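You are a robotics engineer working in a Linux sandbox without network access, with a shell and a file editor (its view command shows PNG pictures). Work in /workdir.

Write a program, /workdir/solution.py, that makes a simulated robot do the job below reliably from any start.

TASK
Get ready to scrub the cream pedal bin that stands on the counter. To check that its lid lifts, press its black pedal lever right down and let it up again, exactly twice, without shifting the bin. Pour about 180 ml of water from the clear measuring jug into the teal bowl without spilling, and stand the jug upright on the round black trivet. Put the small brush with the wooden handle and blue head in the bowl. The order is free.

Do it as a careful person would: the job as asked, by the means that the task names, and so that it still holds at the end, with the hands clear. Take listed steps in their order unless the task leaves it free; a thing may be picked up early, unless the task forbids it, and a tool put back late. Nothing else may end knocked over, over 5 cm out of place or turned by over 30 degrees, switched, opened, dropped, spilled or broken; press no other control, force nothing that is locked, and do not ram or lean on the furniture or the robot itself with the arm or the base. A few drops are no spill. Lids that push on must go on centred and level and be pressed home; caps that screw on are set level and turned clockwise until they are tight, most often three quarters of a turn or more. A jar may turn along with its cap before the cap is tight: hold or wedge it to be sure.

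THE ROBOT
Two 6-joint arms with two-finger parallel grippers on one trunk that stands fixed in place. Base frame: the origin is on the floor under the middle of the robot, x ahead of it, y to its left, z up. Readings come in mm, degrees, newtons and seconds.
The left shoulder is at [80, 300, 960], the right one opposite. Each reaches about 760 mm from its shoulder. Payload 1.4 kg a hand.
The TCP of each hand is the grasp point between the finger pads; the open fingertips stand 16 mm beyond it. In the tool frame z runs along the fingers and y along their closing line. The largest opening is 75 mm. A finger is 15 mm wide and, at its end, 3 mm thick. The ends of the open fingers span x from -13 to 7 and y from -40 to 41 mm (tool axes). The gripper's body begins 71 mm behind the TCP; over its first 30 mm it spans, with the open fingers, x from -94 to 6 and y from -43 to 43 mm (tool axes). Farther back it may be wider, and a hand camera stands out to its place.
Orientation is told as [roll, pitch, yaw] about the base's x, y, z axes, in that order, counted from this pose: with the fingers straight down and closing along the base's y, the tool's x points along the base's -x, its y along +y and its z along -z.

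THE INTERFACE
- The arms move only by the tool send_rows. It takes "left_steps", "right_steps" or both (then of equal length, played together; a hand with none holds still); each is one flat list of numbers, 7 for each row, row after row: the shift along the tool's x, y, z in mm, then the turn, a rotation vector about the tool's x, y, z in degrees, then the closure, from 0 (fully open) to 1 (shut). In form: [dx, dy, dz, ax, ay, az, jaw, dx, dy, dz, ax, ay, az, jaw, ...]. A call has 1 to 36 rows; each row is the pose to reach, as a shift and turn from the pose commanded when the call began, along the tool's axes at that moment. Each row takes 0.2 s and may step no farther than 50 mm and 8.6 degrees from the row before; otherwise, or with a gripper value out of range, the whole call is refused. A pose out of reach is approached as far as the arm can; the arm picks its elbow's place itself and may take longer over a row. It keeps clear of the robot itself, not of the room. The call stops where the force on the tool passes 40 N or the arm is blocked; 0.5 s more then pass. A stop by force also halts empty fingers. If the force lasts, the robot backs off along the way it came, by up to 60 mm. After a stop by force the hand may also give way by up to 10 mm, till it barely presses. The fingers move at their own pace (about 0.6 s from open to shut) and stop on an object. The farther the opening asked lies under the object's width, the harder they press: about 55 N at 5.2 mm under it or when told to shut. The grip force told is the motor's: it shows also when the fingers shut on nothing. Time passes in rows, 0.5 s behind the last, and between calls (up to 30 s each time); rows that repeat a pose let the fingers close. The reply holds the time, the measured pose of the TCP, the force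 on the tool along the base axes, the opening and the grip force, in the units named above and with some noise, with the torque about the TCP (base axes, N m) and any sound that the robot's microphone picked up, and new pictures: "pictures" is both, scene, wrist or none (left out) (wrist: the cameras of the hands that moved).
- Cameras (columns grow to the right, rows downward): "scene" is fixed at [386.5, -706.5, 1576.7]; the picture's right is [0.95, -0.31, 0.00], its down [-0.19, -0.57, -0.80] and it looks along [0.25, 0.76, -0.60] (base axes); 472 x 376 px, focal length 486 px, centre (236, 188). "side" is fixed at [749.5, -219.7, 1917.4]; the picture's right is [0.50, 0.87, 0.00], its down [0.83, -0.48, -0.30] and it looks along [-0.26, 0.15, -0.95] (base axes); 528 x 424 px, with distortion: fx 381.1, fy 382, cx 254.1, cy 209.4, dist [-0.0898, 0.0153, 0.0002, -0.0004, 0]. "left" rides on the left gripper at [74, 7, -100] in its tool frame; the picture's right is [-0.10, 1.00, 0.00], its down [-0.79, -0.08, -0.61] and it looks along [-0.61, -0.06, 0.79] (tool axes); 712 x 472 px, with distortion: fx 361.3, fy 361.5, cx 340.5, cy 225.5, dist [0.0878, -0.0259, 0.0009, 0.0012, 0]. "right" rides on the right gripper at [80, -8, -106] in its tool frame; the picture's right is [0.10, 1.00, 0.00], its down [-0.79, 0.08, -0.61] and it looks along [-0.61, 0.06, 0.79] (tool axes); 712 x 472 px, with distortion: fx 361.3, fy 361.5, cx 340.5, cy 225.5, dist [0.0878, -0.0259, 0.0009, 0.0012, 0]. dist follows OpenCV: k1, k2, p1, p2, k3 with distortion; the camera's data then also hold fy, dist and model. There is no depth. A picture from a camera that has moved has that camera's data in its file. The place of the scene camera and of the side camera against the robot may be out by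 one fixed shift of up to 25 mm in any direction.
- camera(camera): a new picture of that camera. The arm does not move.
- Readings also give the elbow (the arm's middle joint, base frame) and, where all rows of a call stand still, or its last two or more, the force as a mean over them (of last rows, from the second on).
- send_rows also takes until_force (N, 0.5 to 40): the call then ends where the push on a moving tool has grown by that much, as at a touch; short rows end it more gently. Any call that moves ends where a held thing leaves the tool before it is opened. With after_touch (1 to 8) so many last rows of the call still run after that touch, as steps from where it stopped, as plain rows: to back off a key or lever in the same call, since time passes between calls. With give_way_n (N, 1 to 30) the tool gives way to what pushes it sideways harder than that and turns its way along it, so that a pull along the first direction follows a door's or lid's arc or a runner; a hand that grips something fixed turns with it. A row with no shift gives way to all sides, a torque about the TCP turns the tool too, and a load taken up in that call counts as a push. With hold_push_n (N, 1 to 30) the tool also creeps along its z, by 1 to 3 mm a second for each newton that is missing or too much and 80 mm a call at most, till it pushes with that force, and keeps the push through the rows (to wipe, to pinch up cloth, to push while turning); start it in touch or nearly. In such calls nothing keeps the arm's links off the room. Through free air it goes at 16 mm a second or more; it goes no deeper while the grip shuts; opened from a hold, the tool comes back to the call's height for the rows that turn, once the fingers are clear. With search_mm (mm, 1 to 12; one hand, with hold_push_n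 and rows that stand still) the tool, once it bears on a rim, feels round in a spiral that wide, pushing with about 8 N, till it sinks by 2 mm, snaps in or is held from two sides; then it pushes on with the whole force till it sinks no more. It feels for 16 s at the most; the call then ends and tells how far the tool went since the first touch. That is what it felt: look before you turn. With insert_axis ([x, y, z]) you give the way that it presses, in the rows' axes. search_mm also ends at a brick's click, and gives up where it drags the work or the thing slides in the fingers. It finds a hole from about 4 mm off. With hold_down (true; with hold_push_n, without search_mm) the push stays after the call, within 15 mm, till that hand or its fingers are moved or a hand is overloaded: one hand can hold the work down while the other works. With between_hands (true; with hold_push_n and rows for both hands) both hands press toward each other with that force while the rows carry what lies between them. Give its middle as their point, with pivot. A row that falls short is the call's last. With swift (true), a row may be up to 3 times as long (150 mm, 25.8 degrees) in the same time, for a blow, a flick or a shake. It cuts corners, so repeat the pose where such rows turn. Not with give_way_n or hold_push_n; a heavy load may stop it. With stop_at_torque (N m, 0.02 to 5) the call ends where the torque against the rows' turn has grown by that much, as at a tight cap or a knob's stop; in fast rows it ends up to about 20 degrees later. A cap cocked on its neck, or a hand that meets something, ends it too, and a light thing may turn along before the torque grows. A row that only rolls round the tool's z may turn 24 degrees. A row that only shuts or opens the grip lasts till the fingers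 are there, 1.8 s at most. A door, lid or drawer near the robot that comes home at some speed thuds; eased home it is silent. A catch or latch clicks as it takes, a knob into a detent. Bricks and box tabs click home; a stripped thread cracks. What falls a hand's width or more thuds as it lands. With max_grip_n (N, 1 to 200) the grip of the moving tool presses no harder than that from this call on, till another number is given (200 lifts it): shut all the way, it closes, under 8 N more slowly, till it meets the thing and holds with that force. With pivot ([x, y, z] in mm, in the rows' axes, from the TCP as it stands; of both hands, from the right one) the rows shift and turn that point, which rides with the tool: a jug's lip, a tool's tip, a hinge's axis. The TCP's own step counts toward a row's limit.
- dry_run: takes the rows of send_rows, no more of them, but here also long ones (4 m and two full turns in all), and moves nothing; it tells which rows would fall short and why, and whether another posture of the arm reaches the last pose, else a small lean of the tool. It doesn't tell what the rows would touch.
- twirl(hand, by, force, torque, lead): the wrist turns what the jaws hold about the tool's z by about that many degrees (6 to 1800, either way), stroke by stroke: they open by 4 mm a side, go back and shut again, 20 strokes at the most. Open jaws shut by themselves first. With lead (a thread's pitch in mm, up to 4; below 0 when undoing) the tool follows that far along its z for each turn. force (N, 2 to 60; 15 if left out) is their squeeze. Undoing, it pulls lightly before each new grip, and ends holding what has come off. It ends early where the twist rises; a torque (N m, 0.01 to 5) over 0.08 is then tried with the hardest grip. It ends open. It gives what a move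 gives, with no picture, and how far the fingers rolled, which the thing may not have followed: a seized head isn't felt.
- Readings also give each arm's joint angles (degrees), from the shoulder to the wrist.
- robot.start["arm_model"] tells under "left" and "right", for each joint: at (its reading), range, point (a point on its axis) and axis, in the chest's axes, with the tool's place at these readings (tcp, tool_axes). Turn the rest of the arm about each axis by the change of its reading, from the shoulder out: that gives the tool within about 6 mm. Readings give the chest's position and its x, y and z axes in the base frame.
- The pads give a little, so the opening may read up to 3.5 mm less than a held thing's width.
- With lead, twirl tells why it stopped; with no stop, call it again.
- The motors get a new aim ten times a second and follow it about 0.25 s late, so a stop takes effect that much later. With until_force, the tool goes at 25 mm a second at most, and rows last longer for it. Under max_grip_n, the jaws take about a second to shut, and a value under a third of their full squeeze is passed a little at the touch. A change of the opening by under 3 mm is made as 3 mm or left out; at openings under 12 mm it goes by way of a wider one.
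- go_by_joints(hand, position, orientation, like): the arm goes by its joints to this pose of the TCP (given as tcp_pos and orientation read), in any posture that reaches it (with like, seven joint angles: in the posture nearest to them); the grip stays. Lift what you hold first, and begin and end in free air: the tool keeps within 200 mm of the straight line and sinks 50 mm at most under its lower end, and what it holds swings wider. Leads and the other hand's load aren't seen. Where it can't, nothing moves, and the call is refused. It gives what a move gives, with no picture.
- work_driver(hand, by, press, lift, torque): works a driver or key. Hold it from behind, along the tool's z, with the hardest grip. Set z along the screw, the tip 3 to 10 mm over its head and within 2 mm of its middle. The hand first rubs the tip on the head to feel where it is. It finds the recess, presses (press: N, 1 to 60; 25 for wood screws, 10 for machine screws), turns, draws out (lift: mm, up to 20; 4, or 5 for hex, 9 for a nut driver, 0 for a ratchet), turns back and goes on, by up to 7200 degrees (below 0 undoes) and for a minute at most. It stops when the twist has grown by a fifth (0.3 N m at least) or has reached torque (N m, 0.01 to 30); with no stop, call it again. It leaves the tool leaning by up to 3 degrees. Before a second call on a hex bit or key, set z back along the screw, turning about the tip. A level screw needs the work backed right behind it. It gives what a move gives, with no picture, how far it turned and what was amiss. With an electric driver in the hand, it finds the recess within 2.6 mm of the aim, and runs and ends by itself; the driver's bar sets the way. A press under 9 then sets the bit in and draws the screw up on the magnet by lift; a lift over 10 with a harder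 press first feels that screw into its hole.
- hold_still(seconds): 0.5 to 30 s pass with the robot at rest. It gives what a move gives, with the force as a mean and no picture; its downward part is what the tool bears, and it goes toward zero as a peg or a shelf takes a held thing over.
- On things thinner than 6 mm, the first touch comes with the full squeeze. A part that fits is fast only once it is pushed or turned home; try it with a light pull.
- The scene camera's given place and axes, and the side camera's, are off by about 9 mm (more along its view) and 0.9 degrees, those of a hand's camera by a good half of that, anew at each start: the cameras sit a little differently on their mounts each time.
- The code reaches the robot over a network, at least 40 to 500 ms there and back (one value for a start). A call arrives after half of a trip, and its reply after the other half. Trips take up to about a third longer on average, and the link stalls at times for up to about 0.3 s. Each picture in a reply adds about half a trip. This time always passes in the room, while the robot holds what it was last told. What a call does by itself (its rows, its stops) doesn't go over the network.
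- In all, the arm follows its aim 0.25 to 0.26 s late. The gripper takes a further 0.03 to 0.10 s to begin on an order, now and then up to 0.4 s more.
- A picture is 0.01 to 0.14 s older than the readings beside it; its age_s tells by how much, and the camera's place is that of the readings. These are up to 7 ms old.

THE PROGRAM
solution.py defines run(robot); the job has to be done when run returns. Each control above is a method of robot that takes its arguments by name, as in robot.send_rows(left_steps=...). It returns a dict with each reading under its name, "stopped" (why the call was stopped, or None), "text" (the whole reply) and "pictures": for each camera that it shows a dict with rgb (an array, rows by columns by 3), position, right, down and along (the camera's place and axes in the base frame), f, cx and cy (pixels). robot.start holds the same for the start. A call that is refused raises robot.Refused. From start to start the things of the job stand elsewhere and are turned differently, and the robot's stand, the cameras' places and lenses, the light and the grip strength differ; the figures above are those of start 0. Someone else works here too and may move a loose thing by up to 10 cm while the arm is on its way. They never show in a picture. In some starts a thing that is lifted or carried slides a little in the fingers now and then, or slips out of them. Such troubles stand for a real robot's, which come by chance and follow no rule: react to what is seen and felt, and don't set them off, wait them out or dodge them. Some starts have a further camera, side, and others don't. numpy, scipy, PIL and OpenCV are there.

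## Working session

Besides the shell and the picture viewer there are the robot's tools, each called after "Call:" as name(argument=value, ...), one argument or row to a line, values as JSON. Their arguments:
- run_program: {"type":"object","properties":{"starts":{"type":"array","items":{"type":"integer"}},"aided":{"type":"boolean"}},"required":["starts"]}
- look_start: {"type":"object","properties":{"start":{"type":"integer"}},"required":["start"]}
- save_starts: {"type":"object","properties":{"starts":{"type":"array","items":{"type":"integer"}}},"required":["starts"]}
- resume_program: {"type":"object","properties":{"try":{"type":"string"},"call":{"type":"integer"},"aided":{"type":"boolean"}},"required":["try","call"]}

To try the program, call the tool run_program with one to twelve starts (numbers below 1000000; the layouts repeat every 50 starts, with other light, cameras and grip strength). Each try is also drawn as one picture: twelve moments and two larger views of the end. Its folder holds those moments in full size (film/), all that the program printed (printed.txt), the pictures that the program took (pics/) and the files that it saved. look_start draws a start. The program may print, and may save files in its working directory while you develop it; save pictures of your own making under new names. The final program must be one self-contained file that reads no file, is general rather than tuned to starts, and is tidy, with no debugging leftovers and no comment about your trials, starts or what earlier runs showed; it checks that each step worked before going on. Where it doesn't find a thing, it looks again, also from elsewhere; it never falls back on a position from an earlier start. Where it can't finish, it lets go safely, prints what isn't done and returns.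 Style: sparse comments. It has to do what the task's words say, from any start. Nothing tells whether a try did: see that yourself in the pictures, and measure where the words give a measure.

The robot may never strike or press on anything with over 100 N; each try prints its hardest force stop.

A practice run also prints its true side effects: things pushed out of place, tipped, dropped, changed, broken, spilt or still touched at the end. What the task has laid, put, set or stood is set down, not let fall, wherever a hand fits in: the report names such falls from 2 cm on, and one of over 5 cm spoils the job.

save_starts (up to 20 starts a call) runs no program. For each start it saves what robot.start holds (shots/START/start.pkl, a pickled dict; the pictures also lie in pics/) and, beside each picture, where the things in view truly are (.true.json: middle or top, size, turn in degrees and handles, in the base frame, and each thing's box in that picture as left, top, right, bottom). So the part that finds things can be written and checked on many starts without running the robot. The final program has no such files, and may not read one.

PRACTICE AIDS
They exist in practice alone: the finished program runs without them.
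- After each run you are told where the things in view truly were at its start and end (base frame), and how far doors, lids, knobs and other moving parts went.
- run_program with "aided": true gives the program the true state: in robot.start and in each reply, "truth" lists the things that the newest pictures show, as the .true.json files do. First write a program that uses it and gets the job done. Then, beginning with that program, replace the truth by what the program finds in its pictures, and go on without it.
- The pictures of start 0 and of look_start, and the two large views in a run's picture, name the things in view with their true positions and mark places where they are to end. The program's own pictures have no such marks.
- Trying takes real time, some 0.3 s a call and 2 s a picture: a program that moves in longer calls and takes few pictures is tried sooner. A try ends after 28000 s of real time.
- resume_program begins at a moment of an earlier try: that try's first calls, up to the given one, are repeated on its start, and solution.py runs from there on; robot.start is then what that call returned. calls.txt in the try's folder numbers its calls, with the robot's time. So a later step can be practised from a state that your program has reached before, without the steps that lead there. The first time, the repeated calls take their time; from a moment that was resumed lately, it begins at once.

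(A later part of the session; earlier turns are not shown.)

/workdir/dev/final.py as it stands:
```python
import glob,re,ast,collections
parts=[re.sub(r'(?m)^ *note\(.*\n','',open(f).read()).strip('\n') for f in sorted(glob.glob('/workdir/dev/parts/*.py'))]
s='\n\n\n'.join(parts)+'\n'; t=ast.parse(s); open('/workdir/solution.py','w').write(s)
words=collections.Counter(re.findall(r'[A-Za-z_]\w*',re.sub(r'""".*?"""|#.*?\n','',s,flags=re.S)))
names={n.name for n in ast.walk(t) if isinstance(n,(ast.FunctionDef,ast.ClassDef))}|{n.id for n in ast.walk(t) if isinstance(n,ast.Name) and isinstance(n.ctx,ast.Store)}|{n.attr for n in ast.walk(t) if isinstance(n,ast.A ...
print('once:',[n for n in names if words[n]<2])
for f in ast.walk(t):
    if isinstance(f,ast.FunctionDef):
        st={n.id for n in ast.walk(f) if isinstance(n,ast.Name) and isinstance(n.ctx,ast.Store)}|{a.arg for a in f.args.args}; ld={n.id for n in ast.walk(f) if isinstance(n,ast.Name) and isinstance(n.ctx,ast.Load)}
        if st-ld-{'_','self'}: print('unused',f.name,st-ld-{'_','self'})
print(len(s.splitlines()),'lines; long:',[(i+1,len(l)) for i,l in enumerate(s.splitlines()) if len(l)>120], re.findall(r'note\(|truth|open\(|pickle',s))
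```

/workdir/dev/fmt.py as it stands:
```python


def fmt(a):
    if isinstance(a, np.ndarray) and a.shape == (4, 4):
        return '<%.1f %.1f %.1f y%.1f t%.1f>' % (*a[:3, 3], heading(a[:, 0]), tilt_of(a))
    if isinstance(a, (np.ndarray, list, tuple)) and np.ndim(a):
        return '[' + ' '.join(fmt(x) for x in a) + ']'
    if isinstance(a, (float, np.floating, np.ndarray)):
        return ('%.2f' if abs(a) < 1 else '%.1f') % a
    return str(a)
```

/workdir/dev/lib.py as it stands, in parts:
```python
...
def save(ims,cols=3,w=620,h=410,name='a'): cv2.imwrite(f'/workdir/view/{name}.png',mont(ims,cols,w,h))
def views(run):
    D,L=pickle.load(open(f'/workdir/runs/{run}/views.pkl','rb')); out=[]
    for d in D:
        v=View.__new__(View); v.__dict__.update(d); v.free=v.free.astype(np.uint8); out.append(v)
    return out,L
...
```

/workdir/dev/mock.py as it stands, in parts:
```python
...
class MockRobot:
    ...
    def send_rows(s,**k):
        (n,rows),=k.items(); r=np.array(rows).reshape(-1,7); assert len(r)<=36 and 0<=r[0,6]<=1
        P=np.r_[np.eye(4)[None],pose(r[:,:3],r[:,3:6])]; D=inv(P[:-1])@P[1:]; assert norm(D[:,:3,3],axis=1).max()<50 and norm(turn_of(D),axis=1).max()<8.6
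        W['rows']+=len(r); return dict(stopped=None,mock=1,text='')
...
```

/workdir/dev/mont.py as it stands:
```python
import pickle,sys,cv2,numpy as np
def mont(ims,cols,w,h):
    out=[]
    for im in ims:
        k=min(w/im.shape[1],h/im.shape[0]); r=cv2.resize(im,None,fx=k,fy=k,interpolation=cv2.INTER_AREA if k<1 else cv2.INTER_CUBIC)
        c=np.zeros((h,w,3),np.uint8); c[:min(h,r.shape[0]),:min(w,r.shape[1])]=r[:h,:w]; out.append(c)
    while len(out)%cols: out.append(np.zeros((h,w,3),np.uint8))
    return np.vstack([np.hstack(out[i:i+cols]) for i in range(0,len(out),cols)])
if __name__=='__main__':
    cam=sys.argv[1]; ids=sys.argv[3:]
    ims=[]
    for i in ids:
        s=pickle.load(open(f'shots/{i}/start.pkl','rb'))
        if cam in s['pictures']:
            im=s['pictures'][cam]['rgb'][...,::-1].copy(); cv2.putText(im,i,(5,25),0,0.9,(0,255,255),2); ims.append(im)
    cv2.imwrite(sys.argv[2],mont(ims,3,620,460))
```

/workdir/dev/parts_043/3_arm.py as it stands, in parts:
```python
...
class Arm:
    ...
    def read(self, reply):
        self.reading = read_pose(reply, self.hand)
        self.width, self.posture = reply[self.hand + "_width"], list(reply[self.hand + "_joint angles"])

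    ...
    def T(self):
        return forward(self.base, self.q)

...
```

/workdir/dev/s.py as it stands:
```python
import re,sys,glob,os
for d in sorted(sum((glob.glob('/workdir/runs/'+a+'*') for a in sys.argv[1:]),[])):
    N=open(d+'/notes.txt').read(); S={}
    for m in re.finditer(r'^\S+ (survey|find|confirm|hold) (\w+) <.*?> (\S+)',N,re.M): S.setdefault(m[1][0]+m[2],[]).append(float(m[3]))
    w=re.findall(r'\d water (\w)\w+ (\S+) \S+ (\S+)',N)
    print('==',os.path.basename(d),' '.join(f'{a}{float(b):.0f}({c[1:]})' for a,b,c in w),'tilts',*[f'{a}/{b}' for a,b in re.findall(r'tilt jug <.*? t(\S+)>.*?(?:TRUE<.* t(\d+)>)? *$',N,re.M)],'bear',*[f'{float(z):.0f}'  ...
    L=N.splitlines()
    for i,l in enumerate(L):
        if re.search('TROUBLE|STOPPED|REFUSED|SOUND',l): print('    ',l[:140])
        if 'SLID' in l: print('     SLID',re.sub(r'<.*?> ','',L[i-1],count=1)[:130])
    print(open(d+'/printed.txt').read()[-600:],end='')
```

Call:
run_program(
  starts=[33,83,130,180,30,458,455,476],
  aided=true,
)

```text
start 33: the program ran to its end; ended at 450 s after 259 calls; force stops 0; side effects: none; picture: runs/050_start33/film.png
truly, at the start (base frame, mm): pedal middle [520.0, 300.0, 954.0], turned to -0.0 degrees (shut 0.0, open 6.0); measuring jug middle [696.0, -131.0, 987.0], turned 87.0 degrees; teal bowl middle [580.0, 80.0, 949.0], turned -90.0 degrees; trivet top [511.0, -261.0, 933.0], turned -1.0 degrees; pastry brush middle [500.0, 2.0, 921.0], turned 0.0 degrees; trivet middle [511.0, -261.0, 924.0], turned -1.0 degrees; mushroom gills middle [513.0, -484.0, 940.0], turned -90.0 degrees; mushroom gills middle [521.0, -474.0, 940.0], turned -90.0 degrees; mushroom gills middle [512.0, -506.0, 940.0], turned -90.0 degrees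; mushroom gills middle [540.0, -471.0, 940.0], turned -90.0 degrees; mushroom gills middle [516.0, -522.0, 940.0], turned -90.0 degrees; mushroom gills middle [559.0, -474.0, 940.0], turned -90.0 degrees; portobello mushroom middle [540.0, -500.0, 933.0], turned -90.0 degrees; mushroom stem middle [540.0, -500.0, 951.0], turned -90.0 degrees; mushroom gills middle [528.0, -528.0, 940.0], turned -90.0 degrees; mushroom gills middle [567.0, -484.0, 940.0], turned -90.0 degrees
truly, at the end (base frame, mm): pedal middle [520.0, 300.0, 954.0], turned to -0.0 degrees (shut 0.0, open 6.0); measuring jug middle [509.0, -252.0, 1005.0], turned 140.0 degrees; teal bowl middle [580.0, 80.0, 949.0], turned -90.0 degrees; trivet top [511.0, -261.0, 933.0], turned -1.0 degrees; pastry brush middle [533.0, 97.0, 977.0], turned -20.0 degrees; mushroom gills middle [513.0, -484.0, 940.0], turned -90.0 degrees; mushroom gills middle [512.0, -506.0, 940.0], turned -90.0 degrees; mushroom gills middle [521.0, -474.0, 940.0], turned -90.0 degrees; mushroom gills middle [516.0, -522.0, 940.0], turned -90.0 degrees; mushroom stem middle [540.0, -500.0, 951.0], turned -90.0 degrees; mushroom gills middle [540.0, -471.0, 940.0], turned -90.0 degrees; mushroom gills middle [528.0, -528.0, 940.0], turned -90.0 degrees; portobello mushroom middle [540.0, -500.0, 933.0], turned -90.0 degrees; mushroom gills middle [559.0, -474.0, 940.0], turned -90.0 degrees; mushroom gills middle [552.0, -528.0, 940.0], turned -90.0 degrees; mushroom gills middle [567.0, -484.0, 940.0], turned -90.0 degrees
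truly, parts that move: pedal turns from 0 (shut) to 6 (open) degrees: -0 at the start, -0 to 6.5 on the way, -0 at the end; pedal bin lid turns from 0 (shut) to 94 (open) degrees: -0 at the start, -0 to -0 on the way, -0 at the end; top kitchen unit drawer slides from 0 (shut) to 635 (open) mm: 0 at the start, 0 to 0 on the way, 0 at the end; second kitchen unit drawer slides from 0 (shut) to 635 (open) mm: 0 at the start, 0 to 0 on the way, 0 at the end
The bowl holds about 184 ml.

start 83: the program ran to its end; ended at 485 s after 261 calls; force stops 0; side effects: none; picture: runs/050_start83/film.png
truly, at the start (base frame, mm): pedal middle [520.0, 300.0, 954.0], turned to -0.0 degrees (shut 0.0, open 6.0); measuring jug middle [696.0, -131.0, 987.0], turned 87.0 degrees; teal bowl middle [580.0, 80.0, 949.0], turned -90.0 degrees; trivet top [511.0, -261.0, 933.0], turned -1.0 degrees; pastry brush middle [500.0, 2.0, 921.0], turned 0.0 degrees; trivet middle [511.0, -261.0, 924.0], turned -1.0 degrees; mushroom gills middle [513.0, -484.0, 940.0], turned -90.0 degrees; mushroom gills middle [521.0, -474.0, 940.0], turned -90.0 degrees; mushroom gills middle [512.0, -506.0, 940.0], turned -90.0 degrees; mushroom gills middle [540.0, -471.0, 940.0], turned -90.0 degrees; mushroom gills middle [516.0, -522.0, 940.0], turned -90.0 degrees; mushroom gills middle [559.0, -474.0, 940.0], turned -90.0 degrees; portobello mushroom middle [540.0, -500.0, 933.0], turned -90.0 degrees; mushroom stem middle [540.0, -500.0, 951.0], turned -90.0 degrees; mushroom gills middle [528.0, -528.0, 940.0], turned -90.0 degrees; mushroom gills middle [567.0, -484.0, 940.0], turned -90.0 degrees
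truly, at the end (base frame, mm): pedal middle [520.0, 300.0, 954.0], turned to -0.0 degrees (shut 0.0, open 6.0); measuring jug middle [500.0, -259.0, 1005.0], turned 130.0 degrees; teal bowl middle [580.0, 80.0, 949.0], turned -90.0 degrees; trivet top [511.0, -261.0, 933.0], turned -1.0 degrees; pastry brush middle [533.0, 96.0, 977.0], turned -20.0 degrees; mushroom gills middle [513.0, -484.0, 940.0], turned -90.0 degrees; mushroom gills middle [512.0, -506.0, 940.0], turned -90.0 degrees; mushroom gills middle [521.0, -474.0, 940.0], turned -90.0 degrees; mushroom gills middle [516.0, -522.0, 940.0], turned -90.0 degrees; mushroom stem middle [540.0, -500.0, 951.0], turned -90.0 degrees; mushroom gills middle [540.0, -471.0, 940.0], turned -90.0 degrees; mushroom gills middle [528.0, -528.0, 940.0], turned -90.0 degrees; portobello mushroom middle [540.0, -500.0, 933.0], turned -90.0 degrees; mushroom gills middle [559.0, -474.0, 940.0], turned -90.0 degrees; mushroom gills middle [552.0, -528.0, 940.0], turned -90.0 degrees; mushroom gills middle [567.0, -484.0, 940.0], turned -90.0 degrees
truly, parts that move: pedal turns from 0 (shut) to 6 (open) degrees: -0 at the start, -0 to 6.5 on the way, -0 at the end; pedal bin lid turns from 0 (shut) to 94 (open) degrees: -0 at the start, -0 to -0 on the way, -0 at the end; top kitchen unit drawer slides from 0 (shut) to 635 (open) mm: 0 at the start, 0 to 0 on the way, 0 at the end; front right burner knob turns from 0 (shut) to 190 (open) degrees: 0 at the start, 0 to 0 on the way, 0 at the end; second kitchen unit drawer slides from 0 (shut) to 635 (open) mm: 0 at the start, 0 to 0 on the way, 0 at the end
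The bowl holds about 180 ml.

start 130: the program ran to its end; ended at 372 s after 176 calls; force stops 0; side effects: none; picture: runs/050_start130/film.png
truly, at the start (base frame, mm): pedal middle [620.0, 200.0, 954.0], turned to -0.0 degrees (shut 0.0, open 6.0); measuring jug middle [780.0, -215.0, 987.0], turned -90.0 degrees; teal bowl middle [680.0, -20.0, 949.0], turned -90.0 degrees; trivet top [599.0, -243.0, 933.0], turned 88.0 degrees; pastry brush middle [600.0, -98.0, 921.0], turned 0.0 degrees; trivet middle [599.0, -243.0, 924.0], turned 88.0 degrees; front right burner knob middle [624.0, 570.0, 848.0], turned to 0.0 degrees (shut 0.0, open 190.0); mushroom gills middle [621.0, -574.0, 940.0], turned -90.0 degrees; mushroom gills middle [613.0, -584.0, 940.0], turned -90.0 degrees; mushroom gills middle [640.0, -571.0, 940.0], turned -90.0 degrees; mushroom gills middle [612.0, -606.0, 940.0], turned -90.0 degrees; mushroom gills middle [659.0, -574.0, 940.0], turned -90.0 degrees; portobello mushroom middle [640.0, -600.0, 933.0], turned -90.0 degrees; mushroom stem middle [640.0, -600.0, 951.0], turned -90.0 degrees; mushroom gills middle [616.0, -622.0, 940.0], turned -90.0 degrees; mushroom gills middle [667.0, -584.0, 940.0], turned -90.0 degrees
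truly, at the end (base frame, mm): pedal middle [620.0, 200.0, 954.0], turned to -0.0 degrees (shut 0.0, open 6.0); measuring jug middle [604.0, -261.0, 1005.0], turned -82.0 degrees; teal bowl middle [680.0, -20.0, 949.0], turned -90.0 degrees; trivet top [599.0, -243.0, 933.0], turned 88.0 degrees; pastry brush middle [637.0, -37.0, 977.0], turned 20.0 degrees; mushroom gills middle [613.0, -584.0, 940.0], turned -90.0 degrees; mushroom gills middle [612.0, -606.0, 940.0], turned -90.0 degrees; mushroom gills middle [621.0, -574.0, 940.0], turned -90.0 degrees; mushroom gills middle [616.0, -622.0, 940.0], turned -90.0 degrees; mushroom gills middle [640.0, -571.0, 940.0], turned -90.0 degrees; trivet middle [599.0, -243.0, 924.0], turned 88.0 degrees; mushroom stem middle [640.0, -600.0, 951.0], turned -90.0 degrees; portobello mushroom middle [640.0, -600.0, 933.0], turned -90.0 degrees; mushroom gills middle [628.0, -628.0, 940.0], turned -90.0 degrees; mushroom gills middle [659.0, -574.0, 940.0], turned -90.0 degrees
truly, parts that move: pedal turns from 0 (shut) to 6 (open) degrees: -0 at the start, -0 to 6.5 on the way, -0 at the end; front right burner knob turns from 0 (shut) to 190 (open) degrees: 0 at the start, 0 to 0 on the way, 0 at the end; left pot cupboard door turns from 0 (shut) to 108 (open) degrees: 0 at the start, 0 to 0 on the way, 0 at the end; pedal bin lid turns from 0 (shut) to 94 (open) degrees: -0 at the start, -0 to -0 on the way, -0 at the end; top kitchen unit drawer slides from 0 (shut) to 635 (open) mm: 0 at the start, 0 to 0 on the way, 0 at the end; second kitchen unit drawer slides from 0 (shut) to 635 (open) mm: 0 at the start, 0 to 0 on the way, 0 at the end
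The bowl holds about 174 ml.

start 180: the program ran to its end; ended at 385 s after 205 calls; force stops 0; side effects: none; picture: runs/050_start180/film.png
truly, at the start (base frame, mm): pedal middle [620.0, 200.0, 954.0], turned to -0.0 degrees (shut 0.0, open 6.0); measuring jug middle [780.0, -215.0, 987.0], turned -90.0 degrees; teal bowl middle [680.0, -20.0, 949.0], turned -90.0 degrees; trivet top [599.0, -243.0, 933.0], turned 88.0 degrees; pastry brush middle [600.0, -98.0, 921.0], turned 0.0 degrees; trivet middle [599.0, -243.0, 924.0], turned 88.0 degrees; front right burner knob middle [624.0, 570.0, 848.0], turned to 0.0 degrees (shut 0.0, open 190.0); mushroom gills middle [621.0, -574.0, 940.0], turned -90.0 degrees; mushroom gills middle [613.0, -584.0, 940.0], turned -90.0 degrees; mushroom gills middle [640.0, -571.0, 940.0], turned -90.0 degrees; mushroom gills middle [612.0, -606.0, 940.0], turned -90.0 degrees; mushroom gills middle [659.0, -574.0, 940.0], turned -90.0 degrees; portobello mushroom middle [640.0, -600.0, 933.0], turned -90.0 degrees; mushroom stem middle [640.0, -600.0, 951.0], turned -90.0 degrees; mushroom gills middle [616.0, -622.0, 940.0], turned -90.0 degrees; mushroom gills middle [667.0, -584.0, 940.0], turned -90.0 degrees
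truly, at the end (base frame, mm): pedal middle [620.0, 200.0, 954.0], turned to -0.0 degrees (shut 0.0, open 6.0); measuring jug middle [610.0, -260.0, 1005.0], turned -71.0 degrees; teal bowl middle [680.0, -20.0, 949.0], turned -90.0 degrees; trivet top [599.0, -243.0, 933.0], turned 88.0 degrees; pastry brush middle [633.0, -38.0, 977.0], turned 20.0 degrees; mushroom gills middle [613.0, -584.0, 940.0], turned -90.0 degrees; mushroom gills middle [612.0, -606.0, 940.0], turned -90.0 degrees; mushroom gills middle [621.0, -574.0, 940.0], turned -90.0 degrees; mushroom gills middle [616.0, -622.0, 940.0], turned -90.0 degrees; trivet middle [599.0, -243.0, 924.0], turned 88.0 degrees; mushroom gills middle [640.0, -571.0, 940.0], turned -90.0 degrees; mushroom stem middle [640.0, -600.0, 951.0], turned -90.0 degrees; portobello mushroom middle [640.0, -600.0, 933.0], turned -90.0 degrees; mushroom gills middle [628.0, -628.0, 940.0], turned -90.0 degrees; mushroom gills middle [659.0, -574.0, 940.0], turned -90.0 degrees
truly, parts that move: pedal turns from 0 (shut) to 6 (open) degrees: -0 at the start, -0 to 6.5 on the way, -0 at the end; front right burner knob turns from 0 (shut) to 190 (open) degrees: 0 at the start, 0 to 0 on the way, 0 at the end; left pot cupboard door turns from 0 (shut) to 108 (open) degrees: 0 at the start, 0 to 0 on the way, 0 at the end; pedal bin lid turns from 0 (shut) to 94 (open) degrees: -0 at the start, -0 to -0 on the way, -0 at the end; top kitchen unit drawer slides from 0 (shut) to 635 (open) mm: 0 at the start, 0 to 0 on the way, 0 at the end; second kitchen unit drawer slides from 0 (shut) to 635 (open) mm: 0 at the start, 0 to 0 on the way, 0 at the end
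The bowl holds about 175 ml.

start 30: the program ran to its end; ended at 438 s after 217 calls; force stops 0; side effects: none; picture: runs/050_start30/film.png
truly, at the start (base frame, mm): pedal middle [620.0, 200.0, 954.0], turned to -0.0 degrees (shut 0.0, open 6.0); measuring jug middle [780.0, -215.0, 987.0], turned -90.0 degrees; teal bowl middle [680.0, -20.0, 949.0], turned -90.0 degrees; trivet top [599.0, -243.0, 933.0], turned 88.0 degrees; pastry brush middle [600.0, -98.0, 921.0], turned 0.0 degrees; trivet middle [599.0, -243.0, 924.0], turned 88.0 degrees; front right burner knob middle [624.0, 570.0, 848.0], turned to 0.0 degrees (shut 0.0, open 190.0); mushroom gills middle [621.0, -574.0, 940.0], turned -90.0 degrees; mushroom gills middle [613.0, -584.0, 940.0], turned -90.0 degrees; mushroom gills middle [640.0, -571.0, 940.0], turned -90.0 degrees; mushroom gills middle [612.0, -606.0, 940.0], turned -90.0 degrees; mushroom gills middle [659.0, -574.0, 940.0], turned -90.0 degrees; portobello mushroom middle [640.0, -600.0, 933.0], turned -90.0 degrees; mushroom stem middle [640.0, -600.0, 951.0], turned -90.0 degrees; mushroom gills middle [616.0, -622.0, 940.0], turned -90.0 degrees; mushroom gills middle [667.0, -584.0, 940.0], turned -90.0 degrees
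truly, at the end (base frame, mm): pedal middle [620.0, 200.0, 954.0], turned to -0.0 degrees (shut 0.0, open 6.0); measuring jug middle [605.0, -262.0, 1005.0], turned -79.0 degrees; teal bowl middle [680.0, -20.0, 949.0], turned -90.0 degrees; trivet top [599.0, -243.0, 933.0], turned 88.0 degrees; pastry brush middle [630.0, -39.0, 977.0], turned 21.0 degrees; mushroom gills middle [613.0, -584.0, 940.0], turned -90.0 degrees; mushroom gills middle [612.0, -606.0, 940.0], turned -90.0 degrees; mushroom gills middle [621.0, -574.0, 940.0], turned -90.0 degrees; mushroom gills middle [616.0, -622.0, 940.0], turned -90.0 degrees; mushroom gills middle [640.0, -571.0, 940.0], turned -90.0 degrees; trivet middle [599.0, -243.0, 924.0], turned 88.0 degrees; mushroom stem middle [640.0, -600.0, 951.0], turned -90.0 degrees; portobello mushroom middle [640.0, -600.0, 933.0], turned -90.0 degrees; mushroom gills middle [628.0, -628.0, 940.0], turned -90.0 degrees; mushroom gills middle [659.0, -574.0, 940.0], turned -90.0 degrees
truly, parts that move: pedal turns from 0 (shut) to 6 (open) degrees: -0 at the start, -0 to 6.5 on the way, -0 at the end; front right burner knob turns from 0 (shut) to 190 (open) degrees: 0 at the start, 0 to 0 on the way, 0 at the end; left pot cupboard door turns from 0 (shut) to 108 (open) degrees: 0 at the start, 0 to 0 on the way, 0 at the end; pedal bin lid turns from 0 (shut) to 94 (open) degrees: -0 at the start, -0 to -0 on the way, -0 at the end; top kitchen unit drawer slides from 0 (shut) to 635 (open) mm: 0 at the start, 0 to 0 on the way, 0 at the end; second kitchen unit drawer slides from 0 (shut) to 635 (open) mm: 0 at the start, 0 to 0 on the way, 0 at the end
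The bowl holds about 184 ml.

start 458: the program ran to its end; ended at 428 s after 179 calls; force stops 0; side effects: none; picture: runs/050_start458/film.png
truly, at the start (base frame, mm): pedal middle [470.0, 250.0, 954.0], turned to -0.0 degrees (shut 0.0, open 6.0); measuring jug middle [617.0, -169.0, 987.0], turned 89.0 degrees; teal bowl middle [530.0, 30.0, 949.0], turned -90.0 degrees; trivet top [439.0, -214.0, 933.0], turned 83.0 degrees; pastry brush middle [450.0, -48.0, 921.0], turned 0.0 degrees; trivet middle [439.0, -214.0, 924.0], turned 83.0 degrees; mushroom gills middle [463.0, -534.0, 940.0], turned -90.0 degrees; mushroom gills middle [471.0, -524.0, 940.0], turned -90.0 degrees; mushroom gills middle [490.0, -521.0, 940.0], turned -90.0 degrees; mushroom gills middle [509.0, -524.0, 940.0], turned -90.0 degrees; portobello mushroom middle [490.0, -550.0, 933.0], turned -90.0 degrees; mushroom stem middle [490.0, -550.0, 951.0], turned -90.0 degrees; mushroom gills middle [517.0, -534.0, 940.0], turned -90.0 degrees; mushroom gills middle [518.0, -556.0, 940.0], turned -90.0 degrees; pedal bin middle [620.0, 250.0, 1087.0], turned -90.0 degrees; front right burner knob middle [474.0, 620.0, 848.0], turned to 0.0 degrees (shut 0.0, open 190.0)
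truly, at the end (base frame, mm): pedal middle [470.0, 250.0, 954.0], turned to -0.0 degrees (shut 0.0, open 6.0); measuring jug middle [433.0, -210.0, 1005.0], turned 139.0 degrees; teal bowl middle [530.0, 30.0, 949.0], turned -90.0 degrees; trivet top [439.0, -214.0, 933.0], turned 83.0 degrees; pastry brush middle [484.0, 55.0, 977.0], turned -31.0 degrees; mushroom gills middle [463.0, -534.0, 940.0], turned -90.0 degrees; mushroom gills middle [471.0, -524.0, 940.0], turned -90.0 degrees; mushroom gills middle [462.0, -556.0, 940.0], turned -90.0 degrees; mushroom gills middle [490.0, -521.0, 940.0], turned -90.0 degrees; mushroom gills middle [466.0, -572.0, 940.0], turned -90.0 degrees; mushroom stem middle [490.0, -550.0, 951.0], turned -90.0 degrees; portobello mushroom middle [490.0, -550.0, 933.0], turned -90.0 degrees; mushroom gills middle [509.0, -524.0, 940.0], turned -90.0 degrees; mushroom gills middle [478.0, -578.0, 940.0], turned -90.0 degrees; mushroom gills middle [517.0, -534.0, 940.0], turned -90.0 degrees; mushroom gills middle [502.0, -578.0, 940.0], turned -90.0 degrees
truly, parts that move: pedal turns from 0 (shut) to 6 (open) degrees: -0 at the start, -0 to 6.5 on the way, -0 at the end; front right burner knob turns from 0 (shut) to 190 (open) degrees: 0 at the start, 0 to 0 on the way, 0 at the end; pedal bin lid turns from 0 (shut) to 94 (open) degrees: -0 at the start, -0 to -0 on the way, -0 at the end; top kitchen unit drawer slides from 0 (shut) to 635 (open) mm: 0 at the start, 0 to 0 on the way, 0 at the end; back right burner knob turns from 0 (shut) to 190 (open) degrees: 0 at the start, 0 to 0 on the way, 0 at the end
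The bowl holds about 164 ml.

start 455: the program ran to its end; ended at 422 s after 234 calls; force stops 0; side effects: none; picture: runs/050_start455/film.png
truly, at the start (base frame, mm): pedal middle [570.0, 250.0, 954.0], turned to -0.0 degrees (shut 0.0, open 6.0); measuring jug middle [735.0, -267.0, 987.0], turned 97.0 degrees; teal bowl middle [630.0, 30.0, 949.0], turned -90.0 degrees; trivet top [560.0, -190.0, 933.0], turned -90.0 degrees; pastry brush middle [550.0, -48.0, 921.0], turned 0.0 degrees; trivet middle [560.0, -190.0, 924.0], turned -90.0 degrees; pedal bin middle [720.0, 250.0, 1087.0], turned -90.0 degrees; mushroom gills middle [571.0, -524.0, 940.0], turned -90.0 degrees; mushroom gills middle [563.0, -534.0, 940.0], turned -90.0 degrees; mushroom gills middle [590.0, -521.0, 940.0], turned -90.0 degrees; mushroom gills middle [562.0, -556.0, 940.0], turned -90.0 degrees; mushroom gills middle [609.0, -524.0, 940.0], turned -90.0 degrees; mushroom gills middle [566.0, -572.0, 940.0], turned -90.0 degrees; portobello mushroom middle [590.0, -550.0, 933.0], turned -90.0 degrees; mushroom stem middle [590.0, -550.0, 951.0], turned -90.0 degrees; mushroom gills middle [617.0, -534.0, 940.0], turned -90.0 degrees
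truly, at the end (base frame, mm): pedal middle [570.0, 250.0, 954.0], turned to -0.0 degrees (shut 0.0, open 6.0); measuring jug middle [551.0, -186.0, 1005.0], turned 151.0 degrees; teal bowl middle [630.0, 30.0, 949.0], turned -90.0 degrees; trivet top [560.0, -190.0, 933.0], turned -90.0 degrees; pastry brush middle [588.0, 56.0, 976.0], turned -30.0 degrees; mushroom gills middle [563.0, -534.0, 940.0], turned -90.0 degrees; mushroom gills middle [562.0, -556.0, 940.0], turned -90.0 degrees; mushroom gills middle [571.0, -524.0, 940.0], turned -90.0 degrees; mushroom gills middle [566.0, -572.0, 940.0], turned -90.0 degrees; mushroom gills middle [590.0, -521.0, 940.0], turned -90.0 degrees; mushroom stem middle [590.0, -550.0, 951.0], turned -90.0 degrees; mushroom gills middle [578.0, -578.0, 940.0], turned -90.0 degrees; portobello mushroom middle [590.0, -550.0, 933.0], turned -90.0 degrees; mushroom gills middle [609.0, -524.0, 940.0], turned -90.0 degrees; mushroom gills middle [602.0, -578.0, 940.0], turned -90.0 degrees; mushroom gills middle [617.0, -534.0, 940.0], turned -90.0 degrees
truly, parts that move: pedal turns from 0 (shut) to 6 (open) degrees: -0 at the start, -0 to 6.5 on the way, -0 at the end; pedal bin lid turns from 0 (shut) to 94 (open) degrees: -0 at the start, -0 to -0 on the way, -0 at the end; top kitchen unit drawer slides from 0 (shut) to 635 (open) mm: 0 at the start, 0 to 0 on the way, 0 at the end; second kitchen unit drawer slides from 0 (shut) to 635 (open) mm: 0 at the start, 0 to 0 on the way, 0 at the end
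The bowl holds about 169 ml.

start 476: the program ran to its end; ended at 426 s after 243 calls; force stops 0; side effects: none; picture: runs/050_start476/film.png
truly, at the start (base frame, mm): pedal middle [570.0, 350.0, 954.0], turned to -0.0 degrees (shut 0.0, open 6.0); measuring jug middle [730.0, -65.0, 987.0], turned -90.0 degrees; teal bowl middle [630.0, 130.0, 949.0], turned -90.0 degrees; trivet top [544.0, -167.0, 933.0], turned -90.0 degrees; pastry brush middle [550.0, 52.0, 921.0], turned 0.0 degrees; trivet middle [544.0, -167.0, 924.0], turned -90.0 degrees; mushroom gills middle [563.0, -434.0, 940.0], turned -90.0 degrees; mushroom gills middle [571.0, -424.0, 940.0], turned -90.0 degrees; mushroom gills middle [562.0, -456.0, 940.0], turned -90.0 degrees; mushroom gills middle [590.0, -421.0, 940.0], turned -90.0 degrees; mushroom gills middle [566.0, -472.0, 940.0], turned -90.0 degrees; portobello mushroom middle [590.0, -450.0, 933.0], turned -90.0 degrees; mushroom gills middle [609.0, -424.0, 940.0], turned -90.0 degrees; mushroom stem middle [590.0, -450.0, 951.0], turned -90.0 degrees; mushroom gills middle [578.0, -478.0, 940.0], turned -90.0 degrees; mushroom gills middle [617.0, -434.0, 940.0], turned -90.0 degrees
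truly, at the end (base frame, mm): pedal middle [570.0, 350.0, 954.0], turned to -0.0 degrees (shut 0.0, open 6.0); measuring jug middle [561.0, -182.0, 1005.0], turned -71.0 degrees; teal bowl middle [630.0, 130.0, 949.0], turned -90.0 degrees; trivet top [544.0, -167.0, 933.0], turned -90.0 degrees; pastry brush middle [584.0, 148.0, 977.0], turned -20.0 degrees; mushroom gills middle [562.0, -456.0, 940.0], turned -90.0 degrees; mushroom gills middle [563.0, -434.0, 940.0], turned -90.0 degrees; mushroom gills middle [566.0, -472.0, 940.0], turned -90.0 degrees; mushroom gills middle [571.0, -424.0, 940.0], turned -90.0 degrees; mushroom gills middle [578.0, -478.0, 940.0], turned -90.0 degrees; mushroom stem middle [590.0, -450.0, 951.0], turned -90.0 degrees; mushroom gills middle [590.0, -421.0, 940.0], turned -90.0 degrees; portobello mushroom middle [590.0, -450.0, 933.0], turned -90.0 degrees; mushroom gills middle [602.0, -478.0, 940.0], turned -90.0 degrees; mushroom gills middle [609.0, -424.0, 940.0], turned -90.0 degrees; mushroom gills middle [614.0, -472.0, 940.0], turned -90.0 degrees
truly, parts that move: pedal turns from 0 (shut) to 6 (open) degrees: -0 at the start, -0 to 6.5 on the way, -0 at the end; pedal bin lid turns from 0 (shut) to 94 (open) degrees: -0 at the start, -0 to -0 on the way, -0 at the end; top kitchen unit drawer slides from 0 (shut) to 635 (open) mm: 0 at the start, 0 to 0 on the way, 0 at the end; second kitchen unit drawer slides from 0 (shut) to 635 (open) mm: 0 at the start, 0 to 0 on the way, 0 at the end
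The bowl holds about 174 ml.
```

```bash
cd /workdir; cp -r dev/parts dev/parts_050; python dev/s.py 050; for s in 458 455; do grep -E "water|tilt|hold jug" runs/050_start$s/notes.txt | cut -c1-150; done
```

```text
== 050_start130 j227(.29) j59(.26) b174(.44) tilts 75.6/76 77.9/78 bear -1 -29 6 -1 -29 5 low: hjug0.27 cbrush0.28 hbrush0.22 cpu 113 time 372.1 
The bowl holds about 174 ml.
== 050_start180 j248(.29) j71(.29) b175(.44) tilts 72.9/73 76.0/76 bear -2 -29 6 -1 -29 6 low: hjug0.28 cbrush0.28 hbrush0.24 cpu 125 time 385.4 
     SLID 81/20 hold jug 0.28 0.18 [0.95 3.2 -15.4] [7.9 -0.41 -1.2] TRUE<764 -203 927 y91 t9>
     SLID 185/40 hold brush 0.24 0.19 [1.5 -0.10 -4.8] [-0.27 -3.6 -1.7] TRUE<652 -134 995 y-15 t1>
The bowl holds about 175 ml.
== 050_start30 j281(.32) j106(.32) b184(.46) tilts 70.5/71 72.4/73 bear -2 -29 6 -2 -29 6 low: hjug0.28 fbrush0.28 cbrush0.28 hbrush0.21 cpu 128 time 438.2 
     171/39 STOPPED stopped in row 11 (right hand): the held thing left the tool; the commanded pose is now the measured one 
     172/39 TROUBLE stopped in row 11 (right hand): the held thing left the tool; the commanded pose is now the measured one 
     SLID 196/46 hold brush 0.24 0.16 [-0.60 -0.42 -3.7] [-0.93 -4.9 -2.3] TRUE<680 -139 997 y-13 t1>
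The bowl holds about 184 ml.
== 050_start33 j230(.32) j59(.23) b184(.58) tilts 75.3/76 77.5/78 bear -1 -28 8 -1 -28 7 low: cjug0.28 cbowl0.17 cpu 124 time 450.0 
The bowl holds about 184 ml.
== 050_start455 j288(.32) j114(.31) b169(.52) tilts 70.1/71 71.7/72 bear -1 -29 7 -1 -29 8 low: cbowl0.2 cpu 120 time 422.2 
The bowl holds about 169 ml.
== 050_start458 j305(.31) j138(.26) b164(.55) tilts 68.9/69 70.3/70 bear -2 -30 8 -2 -30 9 low: cjug0.28 cbowl0.2 cpu 121 time 427.9 
The bowl holds about 164 ml.
== 050_start476 j244(.28) j72(.35) b174(.51) tilts 73.9/74 76.1/76 bear -2 -29 8 -2 -29 7 low: hjug0.28 cpu 117 time 425.6 
The bowl holds about 174 ml.
== 050_start83 j248(.33) j80(.31) b180(.56) tilts 73.0/74 75.8/76 bear -2 -29 7 -2 -29 8 low: fjug0.27 cbowl0.14 cpu 138 time 485.2 
     SLID 194/26 hold jug 0.30 0.14 [-0.41 3.8 -13.9] [-3.6 0.42 0.75] TRUE<501 -257 1022 y142 t10>
The bowl holds about 180 ml.
53/17 water jug 304.9 42.7 0.31 0.16 8.0 
70/20 hold jug <613.2 -192.5 941.5 y-91.1 t2.6> 0.39 0.39 [0.68 0.13 -2.5] [2.6 0.90 -0.09] TRUE<603 -191 945 y-92 t2>
75/22 hold jug <407.6 132.6 949.4 y-41.0 t2.8> 0.34 0.32 [-0.92 0.57 -4.8] [3.0 0.20 -1.1] TRUE<401 129 951 y-40 t1>
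95/24 hold jug <397.4 135.8 1001.0 y-38.2 t50.3> 0.36 0.36 [0.57 -4.6 -0.65] [-0.16 0.44 0.75] TRUE<427 108 1058 y140 t50>
100/25 tilt jug <401.5 132.7 1021.4 y-42.9 t68.9> <402.0 134.0 1024.6 y-40.0 t68.8> 156.2 148.7 TRUE<441 93 1061 y136 t69>
102/25 tilt jug <403.5 133.2 1027.8 y-40.5 t70.3> <402.6 133.6 1027.5 y-40.0 t70.5> 176.4 128.5 TRUE<444 93 1067 y138 t70>
108/26 hold jug <446.5 -223.2 970.1 y-38.5 t0.5> 0.36 0.35 [0.91 -7.4 0.07] [-0.56 0.62 1.9] TRUE<443 -221 970 y-41 t0>
115/29 hold jug <445.8 -222.3 967.0 y-39.3 t0.9> 0.35 0.35 [0.50 -4.7 0.41] [-0.79 0.52 0.55] TRUE<442 -221 966 y-41 t1>
124/31 water jug 137.5 20.7 0.26 0.11 2.1 
128/33 water bowl 163.9 27.9 0.55 0.16 1.2 
60/17 water jug 287.7 40.6 0.32 0.17 8.8 
83/20 hold jug <727.8 -281.9 945.2 y-82.3 t2.3> 0.39 0.39 [0.59 -3.1 1.4] [1.7 1.0 1.7] TRUE<724 -286 944 y-83 t2>
134/22 hold jug <508.0 138.0 948.9 y-39.3 t1.8> 0.36 0.36 [0.08 2.4 0.80] [2.5 0.87 0.20] TRUE<504 130 945 y-39 t1>
156/24 hold jug <499.2 141.4 999.2 y-38.7 t51.4> 0.42 0.42 [0.55 -0.32 1.0] [2.0 0.79 1.2] TRUE<529 106 1054 y141 t51>
160/25 tilt jug <501.1 136.7 1024.7 y-41.6 t70.1> <500.5 136.9 1025.9 y-40.0 t70.0> 157.2 130.5 TRUE<547 93 1062 y142 t71>
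162/25 tilt jug <501.7 136.4 1029.7 y-40.7 t71.7> <501.2 136.4 1029.7 y-40.0 t71.8> 176.2 111.5 TRUE<548 92 1066 y143 t72>
168/26 hold jug <568.8 -191.6 964.9 y-28.7 t1.5> 0.37 0.37 [0.54 -3.0 1.7] [1.6 1.1 1.8] TRUE<566 -196 965 y-30 t1>
176/29 hold jug <570.2 -187.3 967.3 y-28.9 t1.9> 0.35 0.35 [0.37 0.55 1.9] [1.7 0.90 0.93] TRUE<566 -195 966 y-29 t1>
186/31 water jug 114.0 17.5 0.31 0.13 2.1 
190/33 water bowl 168.7 28.3 0.52 0.15 1.1 
```

```bash
cd /workdir; grep -E "hold jug|STEP standing" runs/050_start33/notes.txt runs/050_start458/notes.txt | cut -c1-90; cat > solution.py <<'E'
import numpy as np
from scipy.spatial.transform import Rotation as R
def run(robot):
    r=robot.send_rows(right_steps=[0,0,0,0,0,0,1])
    M=(R.from_euler('xyz',r['right_orientation'],degrees=True)*R.from_euler('y',180,degrees=True)).as_matrix()
    d=M.T@np.array([-140,0,30.])
    rows=[[*(d*k/10),0,0,0,1] for k in range(1,11)]+[[*d,0,0,5*k,1] for k in range(1,10)]+[[*d,0,0,45,0]]*8
    robot.send_rows(right_steps=np.ravel(rows).tolist()); robot.hold_still(seconds=8)
E
cp solution.py dev/dump2.py
```

```text
runs/050_start33/notes.txt:77/20 hold jug <673.2 -153.3 938.4 y-92.3 t1.3> 0.40 0.40 [0.15
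runs/050_start33/notes.txt:131/22 hold jug <446.7 188.8 942.1 y-39.9 t2.6> 0.33 0.30 [-0.1
runs/050_start33/notes.txt:157/24 hold jug <437.8 198.3 997.9 y-40.9 t54.5> 0.40 0.40 [0.0
runs/050_start33/notes.txt:182/25 STEP standing the jug on the trivet 
runs/050_start33/notes.txt:185/26 hold jug <503.4 -264.9 962.7 y-37.5 t1.7> 0.33 0.32 [1.2
runs/050_start33/notes.txt:193/29 hold jug <506.7 -262.3 963.3 y-37.6 t1.1> 0.32 0.32 [1.1
runs/050_start458/notes.txt:70/20 hold jug <613.2 -192.5 941.5 y-91.1 t2.6> 0.39 0.39 [0.6
runs/050_start458/notes.txt:75/22 hold jug <407.6 132.6 949.4 y-41.0 t2.8> 0.34 0.32 [-0.9
runs/050_start458/notes.txt:95/24 hold jug <397.4 135.8 1001.0 y-38.2 t50.3> 0.36 0.36 [0.
runs/050_start458/notes.txt:105/25 STEP standing the jug on the trivet 
runs/050_start458/notes.txt:108/26 hold jug <446.5 -223.2 970.1 y-38.5 t0.5> 0.36 0.35 [0.
runs/050_start458/notes.txt:115/29 hold jug <445.8 -222.3 967.0 y-39.3 t0.9> 0.35 0.35 [0.
```

Call:
resume_program(
  try="050_start458",
  call=75,
)

```text
start 458: the program ran to its end; ended at 222 s after 3 calls; force stops 0; side effects: water jug tipped; spilled 293 ml or g; water jug was dropped, not set down; something was spilt; picture: runs/051_start458/film.png
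truly, at the start (base frame, mm): pedal middle [470.0, 250.0, 954.0], turned to -0.0 degrees (shut 0.0, open 6.0); measuring jug middle [617.0, -169.0, 987.0], turned 89.0 degrees; teal bowl middle [530.0, 30.0, 949.0], turned -90.0 degrees; trivet top [439.0, -214.0, 933.0], turned 83.0 degrees; pastry brush middle [450.0, -48.0, 921.0], turned 0.0 degrees; trivet middle [439.0, -214.0, 924.0], turned 83.0 degrees; mushroom gills middle [463.0, -534.0, 940.0], turned -90.0 degrees; mushroom gills middle [471.0, -524.0, 940.0], turned -90.0 degrees; mushroom gills middle [490.0, -521.0, 940.0], turned -90.0 degrees; mushroom gills middle [509.0, -524.0, 940.0], turned -90.0 degrees; portobello mushroom middle [490.0, -550.0, 933.0], turned -90.0 degrees; mushroom stem middle [490.0, -550.0, 951.0], turned -90.0 degrees; mushroom gills middle [517.0, -534.0, 940.0], turned -90.0 degrees; mushroom gills middle [518.0, -556.0, 940.0], turned -90.0 degrees; pedal bin middle [620.0, 250.0, 1087.0], turned -90.0 degrees; front right burner knob middle [474.0, 620.0, 848.0], turned to 0.0 degrees (shut 0.0, open 190.0)
truly, at the end (base frame, mm): pedal middle [470.0, 250.0, 954.0], turned to -0.0 degrees (shut 0.0, open 6.0); measuring jug middle [344.0, 282.0, 48.0], turned 107.0 degrees; teal bowl middle [530.0, 30.0, 949.0], turned -90.0 degrees; trivet top [439.0, -214.0, 933.0], turned 83.0 degrees; pastry brush middle [450.0, -48.0, 921.0], turned 0.0 degrees; pedal bin middle [620.0, 250.0, 1087.0], turned -90.0 degrees; pedal bin lid middle [619.0, 250.0, 1278.0], turned to -0.0 degrees (shut 0.0, open 94.0)
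truly, parts that move: pedal turns from 0 (shut) to 6 (open) degrees: -0 at the start, -0 to 6.5 on the way, -0 at the end; front right burner knob turns from 0 (shut) to 190 (open) degrees: 0 at the start, 0 to 0 on the way, 0 at the end; pedal bin lid turns from 0 (shut) to 94 (open) degrees: -0 at the start, -0 to -0 on the way, -0 at the end; top kitchen unit drawer slides from 0 (shut) to 635 (open) mm: 0 at the start, 0 to 0 on the way, 0 at the end
```

Call:
resume_program(
  try="050_start458",
  call=105,
)

```text
start 458: the program ran to its end; ended at 283 s after 3 calls; force stops 0; side effects: water jug tipped; spilled 120 ml or g; water jug was dropped, not set down; something was spilt; picture: runs/052_start458/film.png
truly, at the start (base frame, mm): pedal middle [470.0, 250.0, 954.0], turned to -0.0 degrees (shut 0.0, open 6.0); measuring jug middle [617.0, -169.0, 987.0], turned 89.0 degrees; teal bowl middle [530.0, 30.0, 949.0], turned -90.0 degrees; trivet top [439.0, -214.0, 933.0], turned 83.0 degrees; pastry brush middle [450.0, -48.0, 921.0], turned 0.0 degrees; trivet middle [439.0, -214.0, 924.0], turned 83.0 degrees; mushroom gills middle [463.0, -534.0, 940.0], turned -90.0 degrees; mushroom gills middle [471.0, -524.0, 940.0], turned -90.0 degrees; mushroom gills middle [490.0, -521.0, 940.0], turned -90.0 degrees; mushroom gills middle [509.0, -524.0, 940.0], turned -90.0 degrees; portobello mushroom middle [490.0, -550.0, 933.0], turned -90.0 degrees; mushroom stem middle [490.0, -550.0, 951.0], turned -90.0 degrees; mushroom gills middle [517.0, -534.0, 940.0], turned -90.0 degrees; mushroom gills middle [518.0, -556.0, 940.0], turned -90.0 degrees; pedal bin middle [620.0, 250.0, 1087.0], turned -90.0 degrees; front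 right burner knob middle [474.0, 620.0, 848.0], turned to 0.0 degrees (shut 0.0, open 190.0)
truly, at the end (base frame, mm): pedal middle [470.0, 250.0, 954.0], turned to -0.0 degrees (shut 0.0, open 6.0); measuring jug middle [238.0, 447.0, 51.0], turned 108.0 degrees; teal bowl middle [530.0, 30.0, 949.0], turned -90.0 degrees; trivet top [439.0, -214.0, 933.0], turned 83.0 degrees; pastry brush middle [450.0, -48.0, 921.0], turned 0.0 degrees; pedal bin middle [620.0, 250.0, 1087.0], turned -90.0 degrees; pedal bin lid middle [619.0, 250.0, 1278.0], turned to -0.0 degrees (shut 0.0, open 94.0); front right burner knob middle [474.0, 620.0, 848.0], turned to 0.0 degrees (shut 0.0, open 190.0)
truly, parts that move: pedal turns from 0 (shut) to 6 (open) degrees: -0 at the start, -0 to -0 on the way, -0 at the end; front right burner knob turns from 0 (shut) to 190 (open) degrees: 0 at the start, 0 to 0 on the way, 0 at the end; pedal bin lid turns from 0 (shut) to 94 (open) degrees: -0 at the start, -0 to -0 on the way, -0 at the end; top kitchen unit drawer slides from 0 (shut) to 635 (open) mm: 0 at the start, 0 to 0 on the way, 0 at the end
```

```bash
cd /workdir; diff -r dev/parts dev/parts_050 && echo same; python dev/final.py | tail -1; grep -hE "confirm bowl|look_at bowl" runs/050_start83/notes.txt runs/050_start33/notes.txt runs/050_start458/notes.txt runs/050_start455/notes.txt | cut -c1-150; cd dev; cat > t83.py <<'E'
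exec(open('lib.py').read())
ims=[]
for run in ('050_start83','050_start458'):
    V,L=views(run)
    for i in (21,23,25):
        v=V[i]; im=v.rgb[...,::-1].copy(); im[v.free==0]=im[v.free==0]//2+np.uint8([0,0,70]); ims.append(im[::-1,::-1])
save(ims)
E
python t83.py
```

```text
same
1678 lines; long: [] []
44/13 look_at bowl right 1.3 
46/14 look_at bowl right 1.1 
76/20 look_at bowl left 0.61 
78/21 confirm bowl <573.5 76.0 914.3 y0.0 t0.0> 0.39 4.1 [0.48 0.44 0.31 0.34] TRUE<580 80 949 y-90 t0>
145/22 look_at bowl left -0.76 
147/23 confirm bowl <575.3 75.2 913.7 y0.0 t0.0> 0.20 2.0 [0.31 0.15 0.03 0.31] TRUE<580 80 949 y-90 t0>
147/23 confirm bowl <592.2 66.1 909.9 y-0.0 t0.0> 0.21 21.6 WIDE TRUE<580 80 949 y-90 t0>
166/24 look_at bowl left -0.76 
167/25 confirm bowl <575.2 69.7 916.5 y0.0 t0.0> 0.14 6.9 [0.22 0.11 0.03 0.22] TRUE<580 80 949 y-90 t0>
167/25 confirm bowl <558.2 75.8 912.5 y-0.0 t0.0> 0.18 15.5 WIDE TRUE<580 80 949 y-90 t0>
216/33 look_at bowl left 1.4 
218/34 look_at bowl left 1.2 
220/35 look_at bowl left 1.4 
221/36 look_at bowl left 1.2 
245/44 confirm bowl <572.7 77.0 914.1 y0.0 t0.0> 0.29 1.5 [0.33 0.50 0.19 0.15] TRUE<580 80 949 y-90 t0>
47/13 look_at bowl right 1.3 
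49/14 look_at bowl right 1.1 
77/20 look_at bowl left 0.61 
79/21 confirm bowl <573.6 75.5 914.1 y-0.0 t0.0> 0.40 4.6 [0.48 0.46 0.31 0.34] TRUE<580 80 949 y-90 t0>
136/22 look_at bowl left -0.76 
138/23 confirm bowl <580.2 72.5 913.0 y0.0 t0.0> 0.22 7.3 [0.32 0.21 0.03 0.32] TRUE<580 80 949 y-90 t0>
138/23 confirm bowl <582.6 71.0 912.2 y-0.0 t0.0> 0.22 10.2 WIDE TRUE<580 80 949 y-90 t0>
157/24 look_at bowl left -0.76 
158/25 confirm bowl <570.4 75.9 915.2 y-0.0 t0.0> 0.17 3.4 [0.30 0.11 0.03 0.22] TRUE<580 80 949 y-90 t0>
158/25 confirm bowl <568.7 77.8 915.9 y-0.0 t0.0> 0.17 5.7 WIDE TRUE<580 80 949 y-90 t0>
202/31 look_at bowl left 1.4 
204/32 look_at bowl left 1.2 
206/33 look_at bowl left 1.4 
208/34 look_at bowl left 1.2 
244/42 confirm bowl <571.0 78.2 914.9 y-0.0 t0.0> 0.30 0.35 [0.33 0.51 0.23 0.15] TRUE<580 80 949 y-90 t0>
45/13 look_at bowl right 1.3 
47/14 look_at bowl right 1.2 
70/20 look_at bowl left 0.63 
72/21 confirm bowl <535.3 22.2 914.4 y-0.0 t0.0> 0.39 3.2 [0.48 0.46 0.31 0.33] TRUE<530 30 949 y-90 t0>
75/22 look_at bowl left -0.59 
77/23 confirm bowl <532.4 23.7 914.7 y-0.0 t0.0> 0.28 3.3 [0.43 0.26 0.08 0.34] TRUE<530 30 949 y-90 t0>
96/24 look_at bowl left -0.55 
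97/25 confirm bowl <538.1 20.2 913.4 y-0.0 t0.0> 0.20 3.5 [0.21 0.22 0.11 0.25] TRUE<530 30 949 y-90 t0>
97/25 confirm bowl <539.5 19.0 912.9 y-0.0 t0.0> 0.20 5.4 WIDE TRUE<530 30 949 y-90 t0>
124/31 look_at bowl left 1.4 
126/32 look_at bowl left 1.2 
128/33 look_at bowl left 1.4 
130/34 look_at bowl left 1.1 
164/42 confirm bowl <533.8 23.0 914.4 y-0.0 t0.0> 0.30 1.7 [0.35 0.50 0.18 0.19] TRUE<530 30 949 y-90 t0>
52/13 look_at bowl right 1.2 
54/14 look_at bowl left 1.1 
83/20 look_at bowl left 0.65 
85/21 confirm bowl <633.5 25.4 913.9 y-0.0 t0.0> 0.39 4.0 [0.50 0.43 0.31 0.34] TRUE<630 30 949 y-90 t0>
136/22 look_at bowl left -0.59 
138/23 confirm bowl <629.6 27.1 914.3 y-0.0 t0.0> 0.27 4.3 [0.40 0.26 0.07 0.33] TRUE<630 30 949 y-90 t0>
156/24 look_at bowl left -0.55 
157/25 confirm bowl <626.4 29.2 914.1 y-0.0 t0.0> 0.20 8.1 [0.18 0.28 0.10 0.24] TRUE<630 30 949 y-90 t0>
157/25 confirm bowl <624.8 31.1 915.4 y-0.0 t0.0> 0.20 10.5 WIDE TRUE<630 30 949 y-90 t0>
186/31 look_at bowl left 1.3 
188/32 look_at bowl right 1.0 
190/33 look_at bowl left 1.3 
191/34 look_at bowl right 1.1 
217/42 confirm bowl <631.7 26.8 914.8 y-0.0 t0.0> 0.34 1.8 [0.37 0.45 0.31 0.22] TRUE<630 30 949 y-90 t0>
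```

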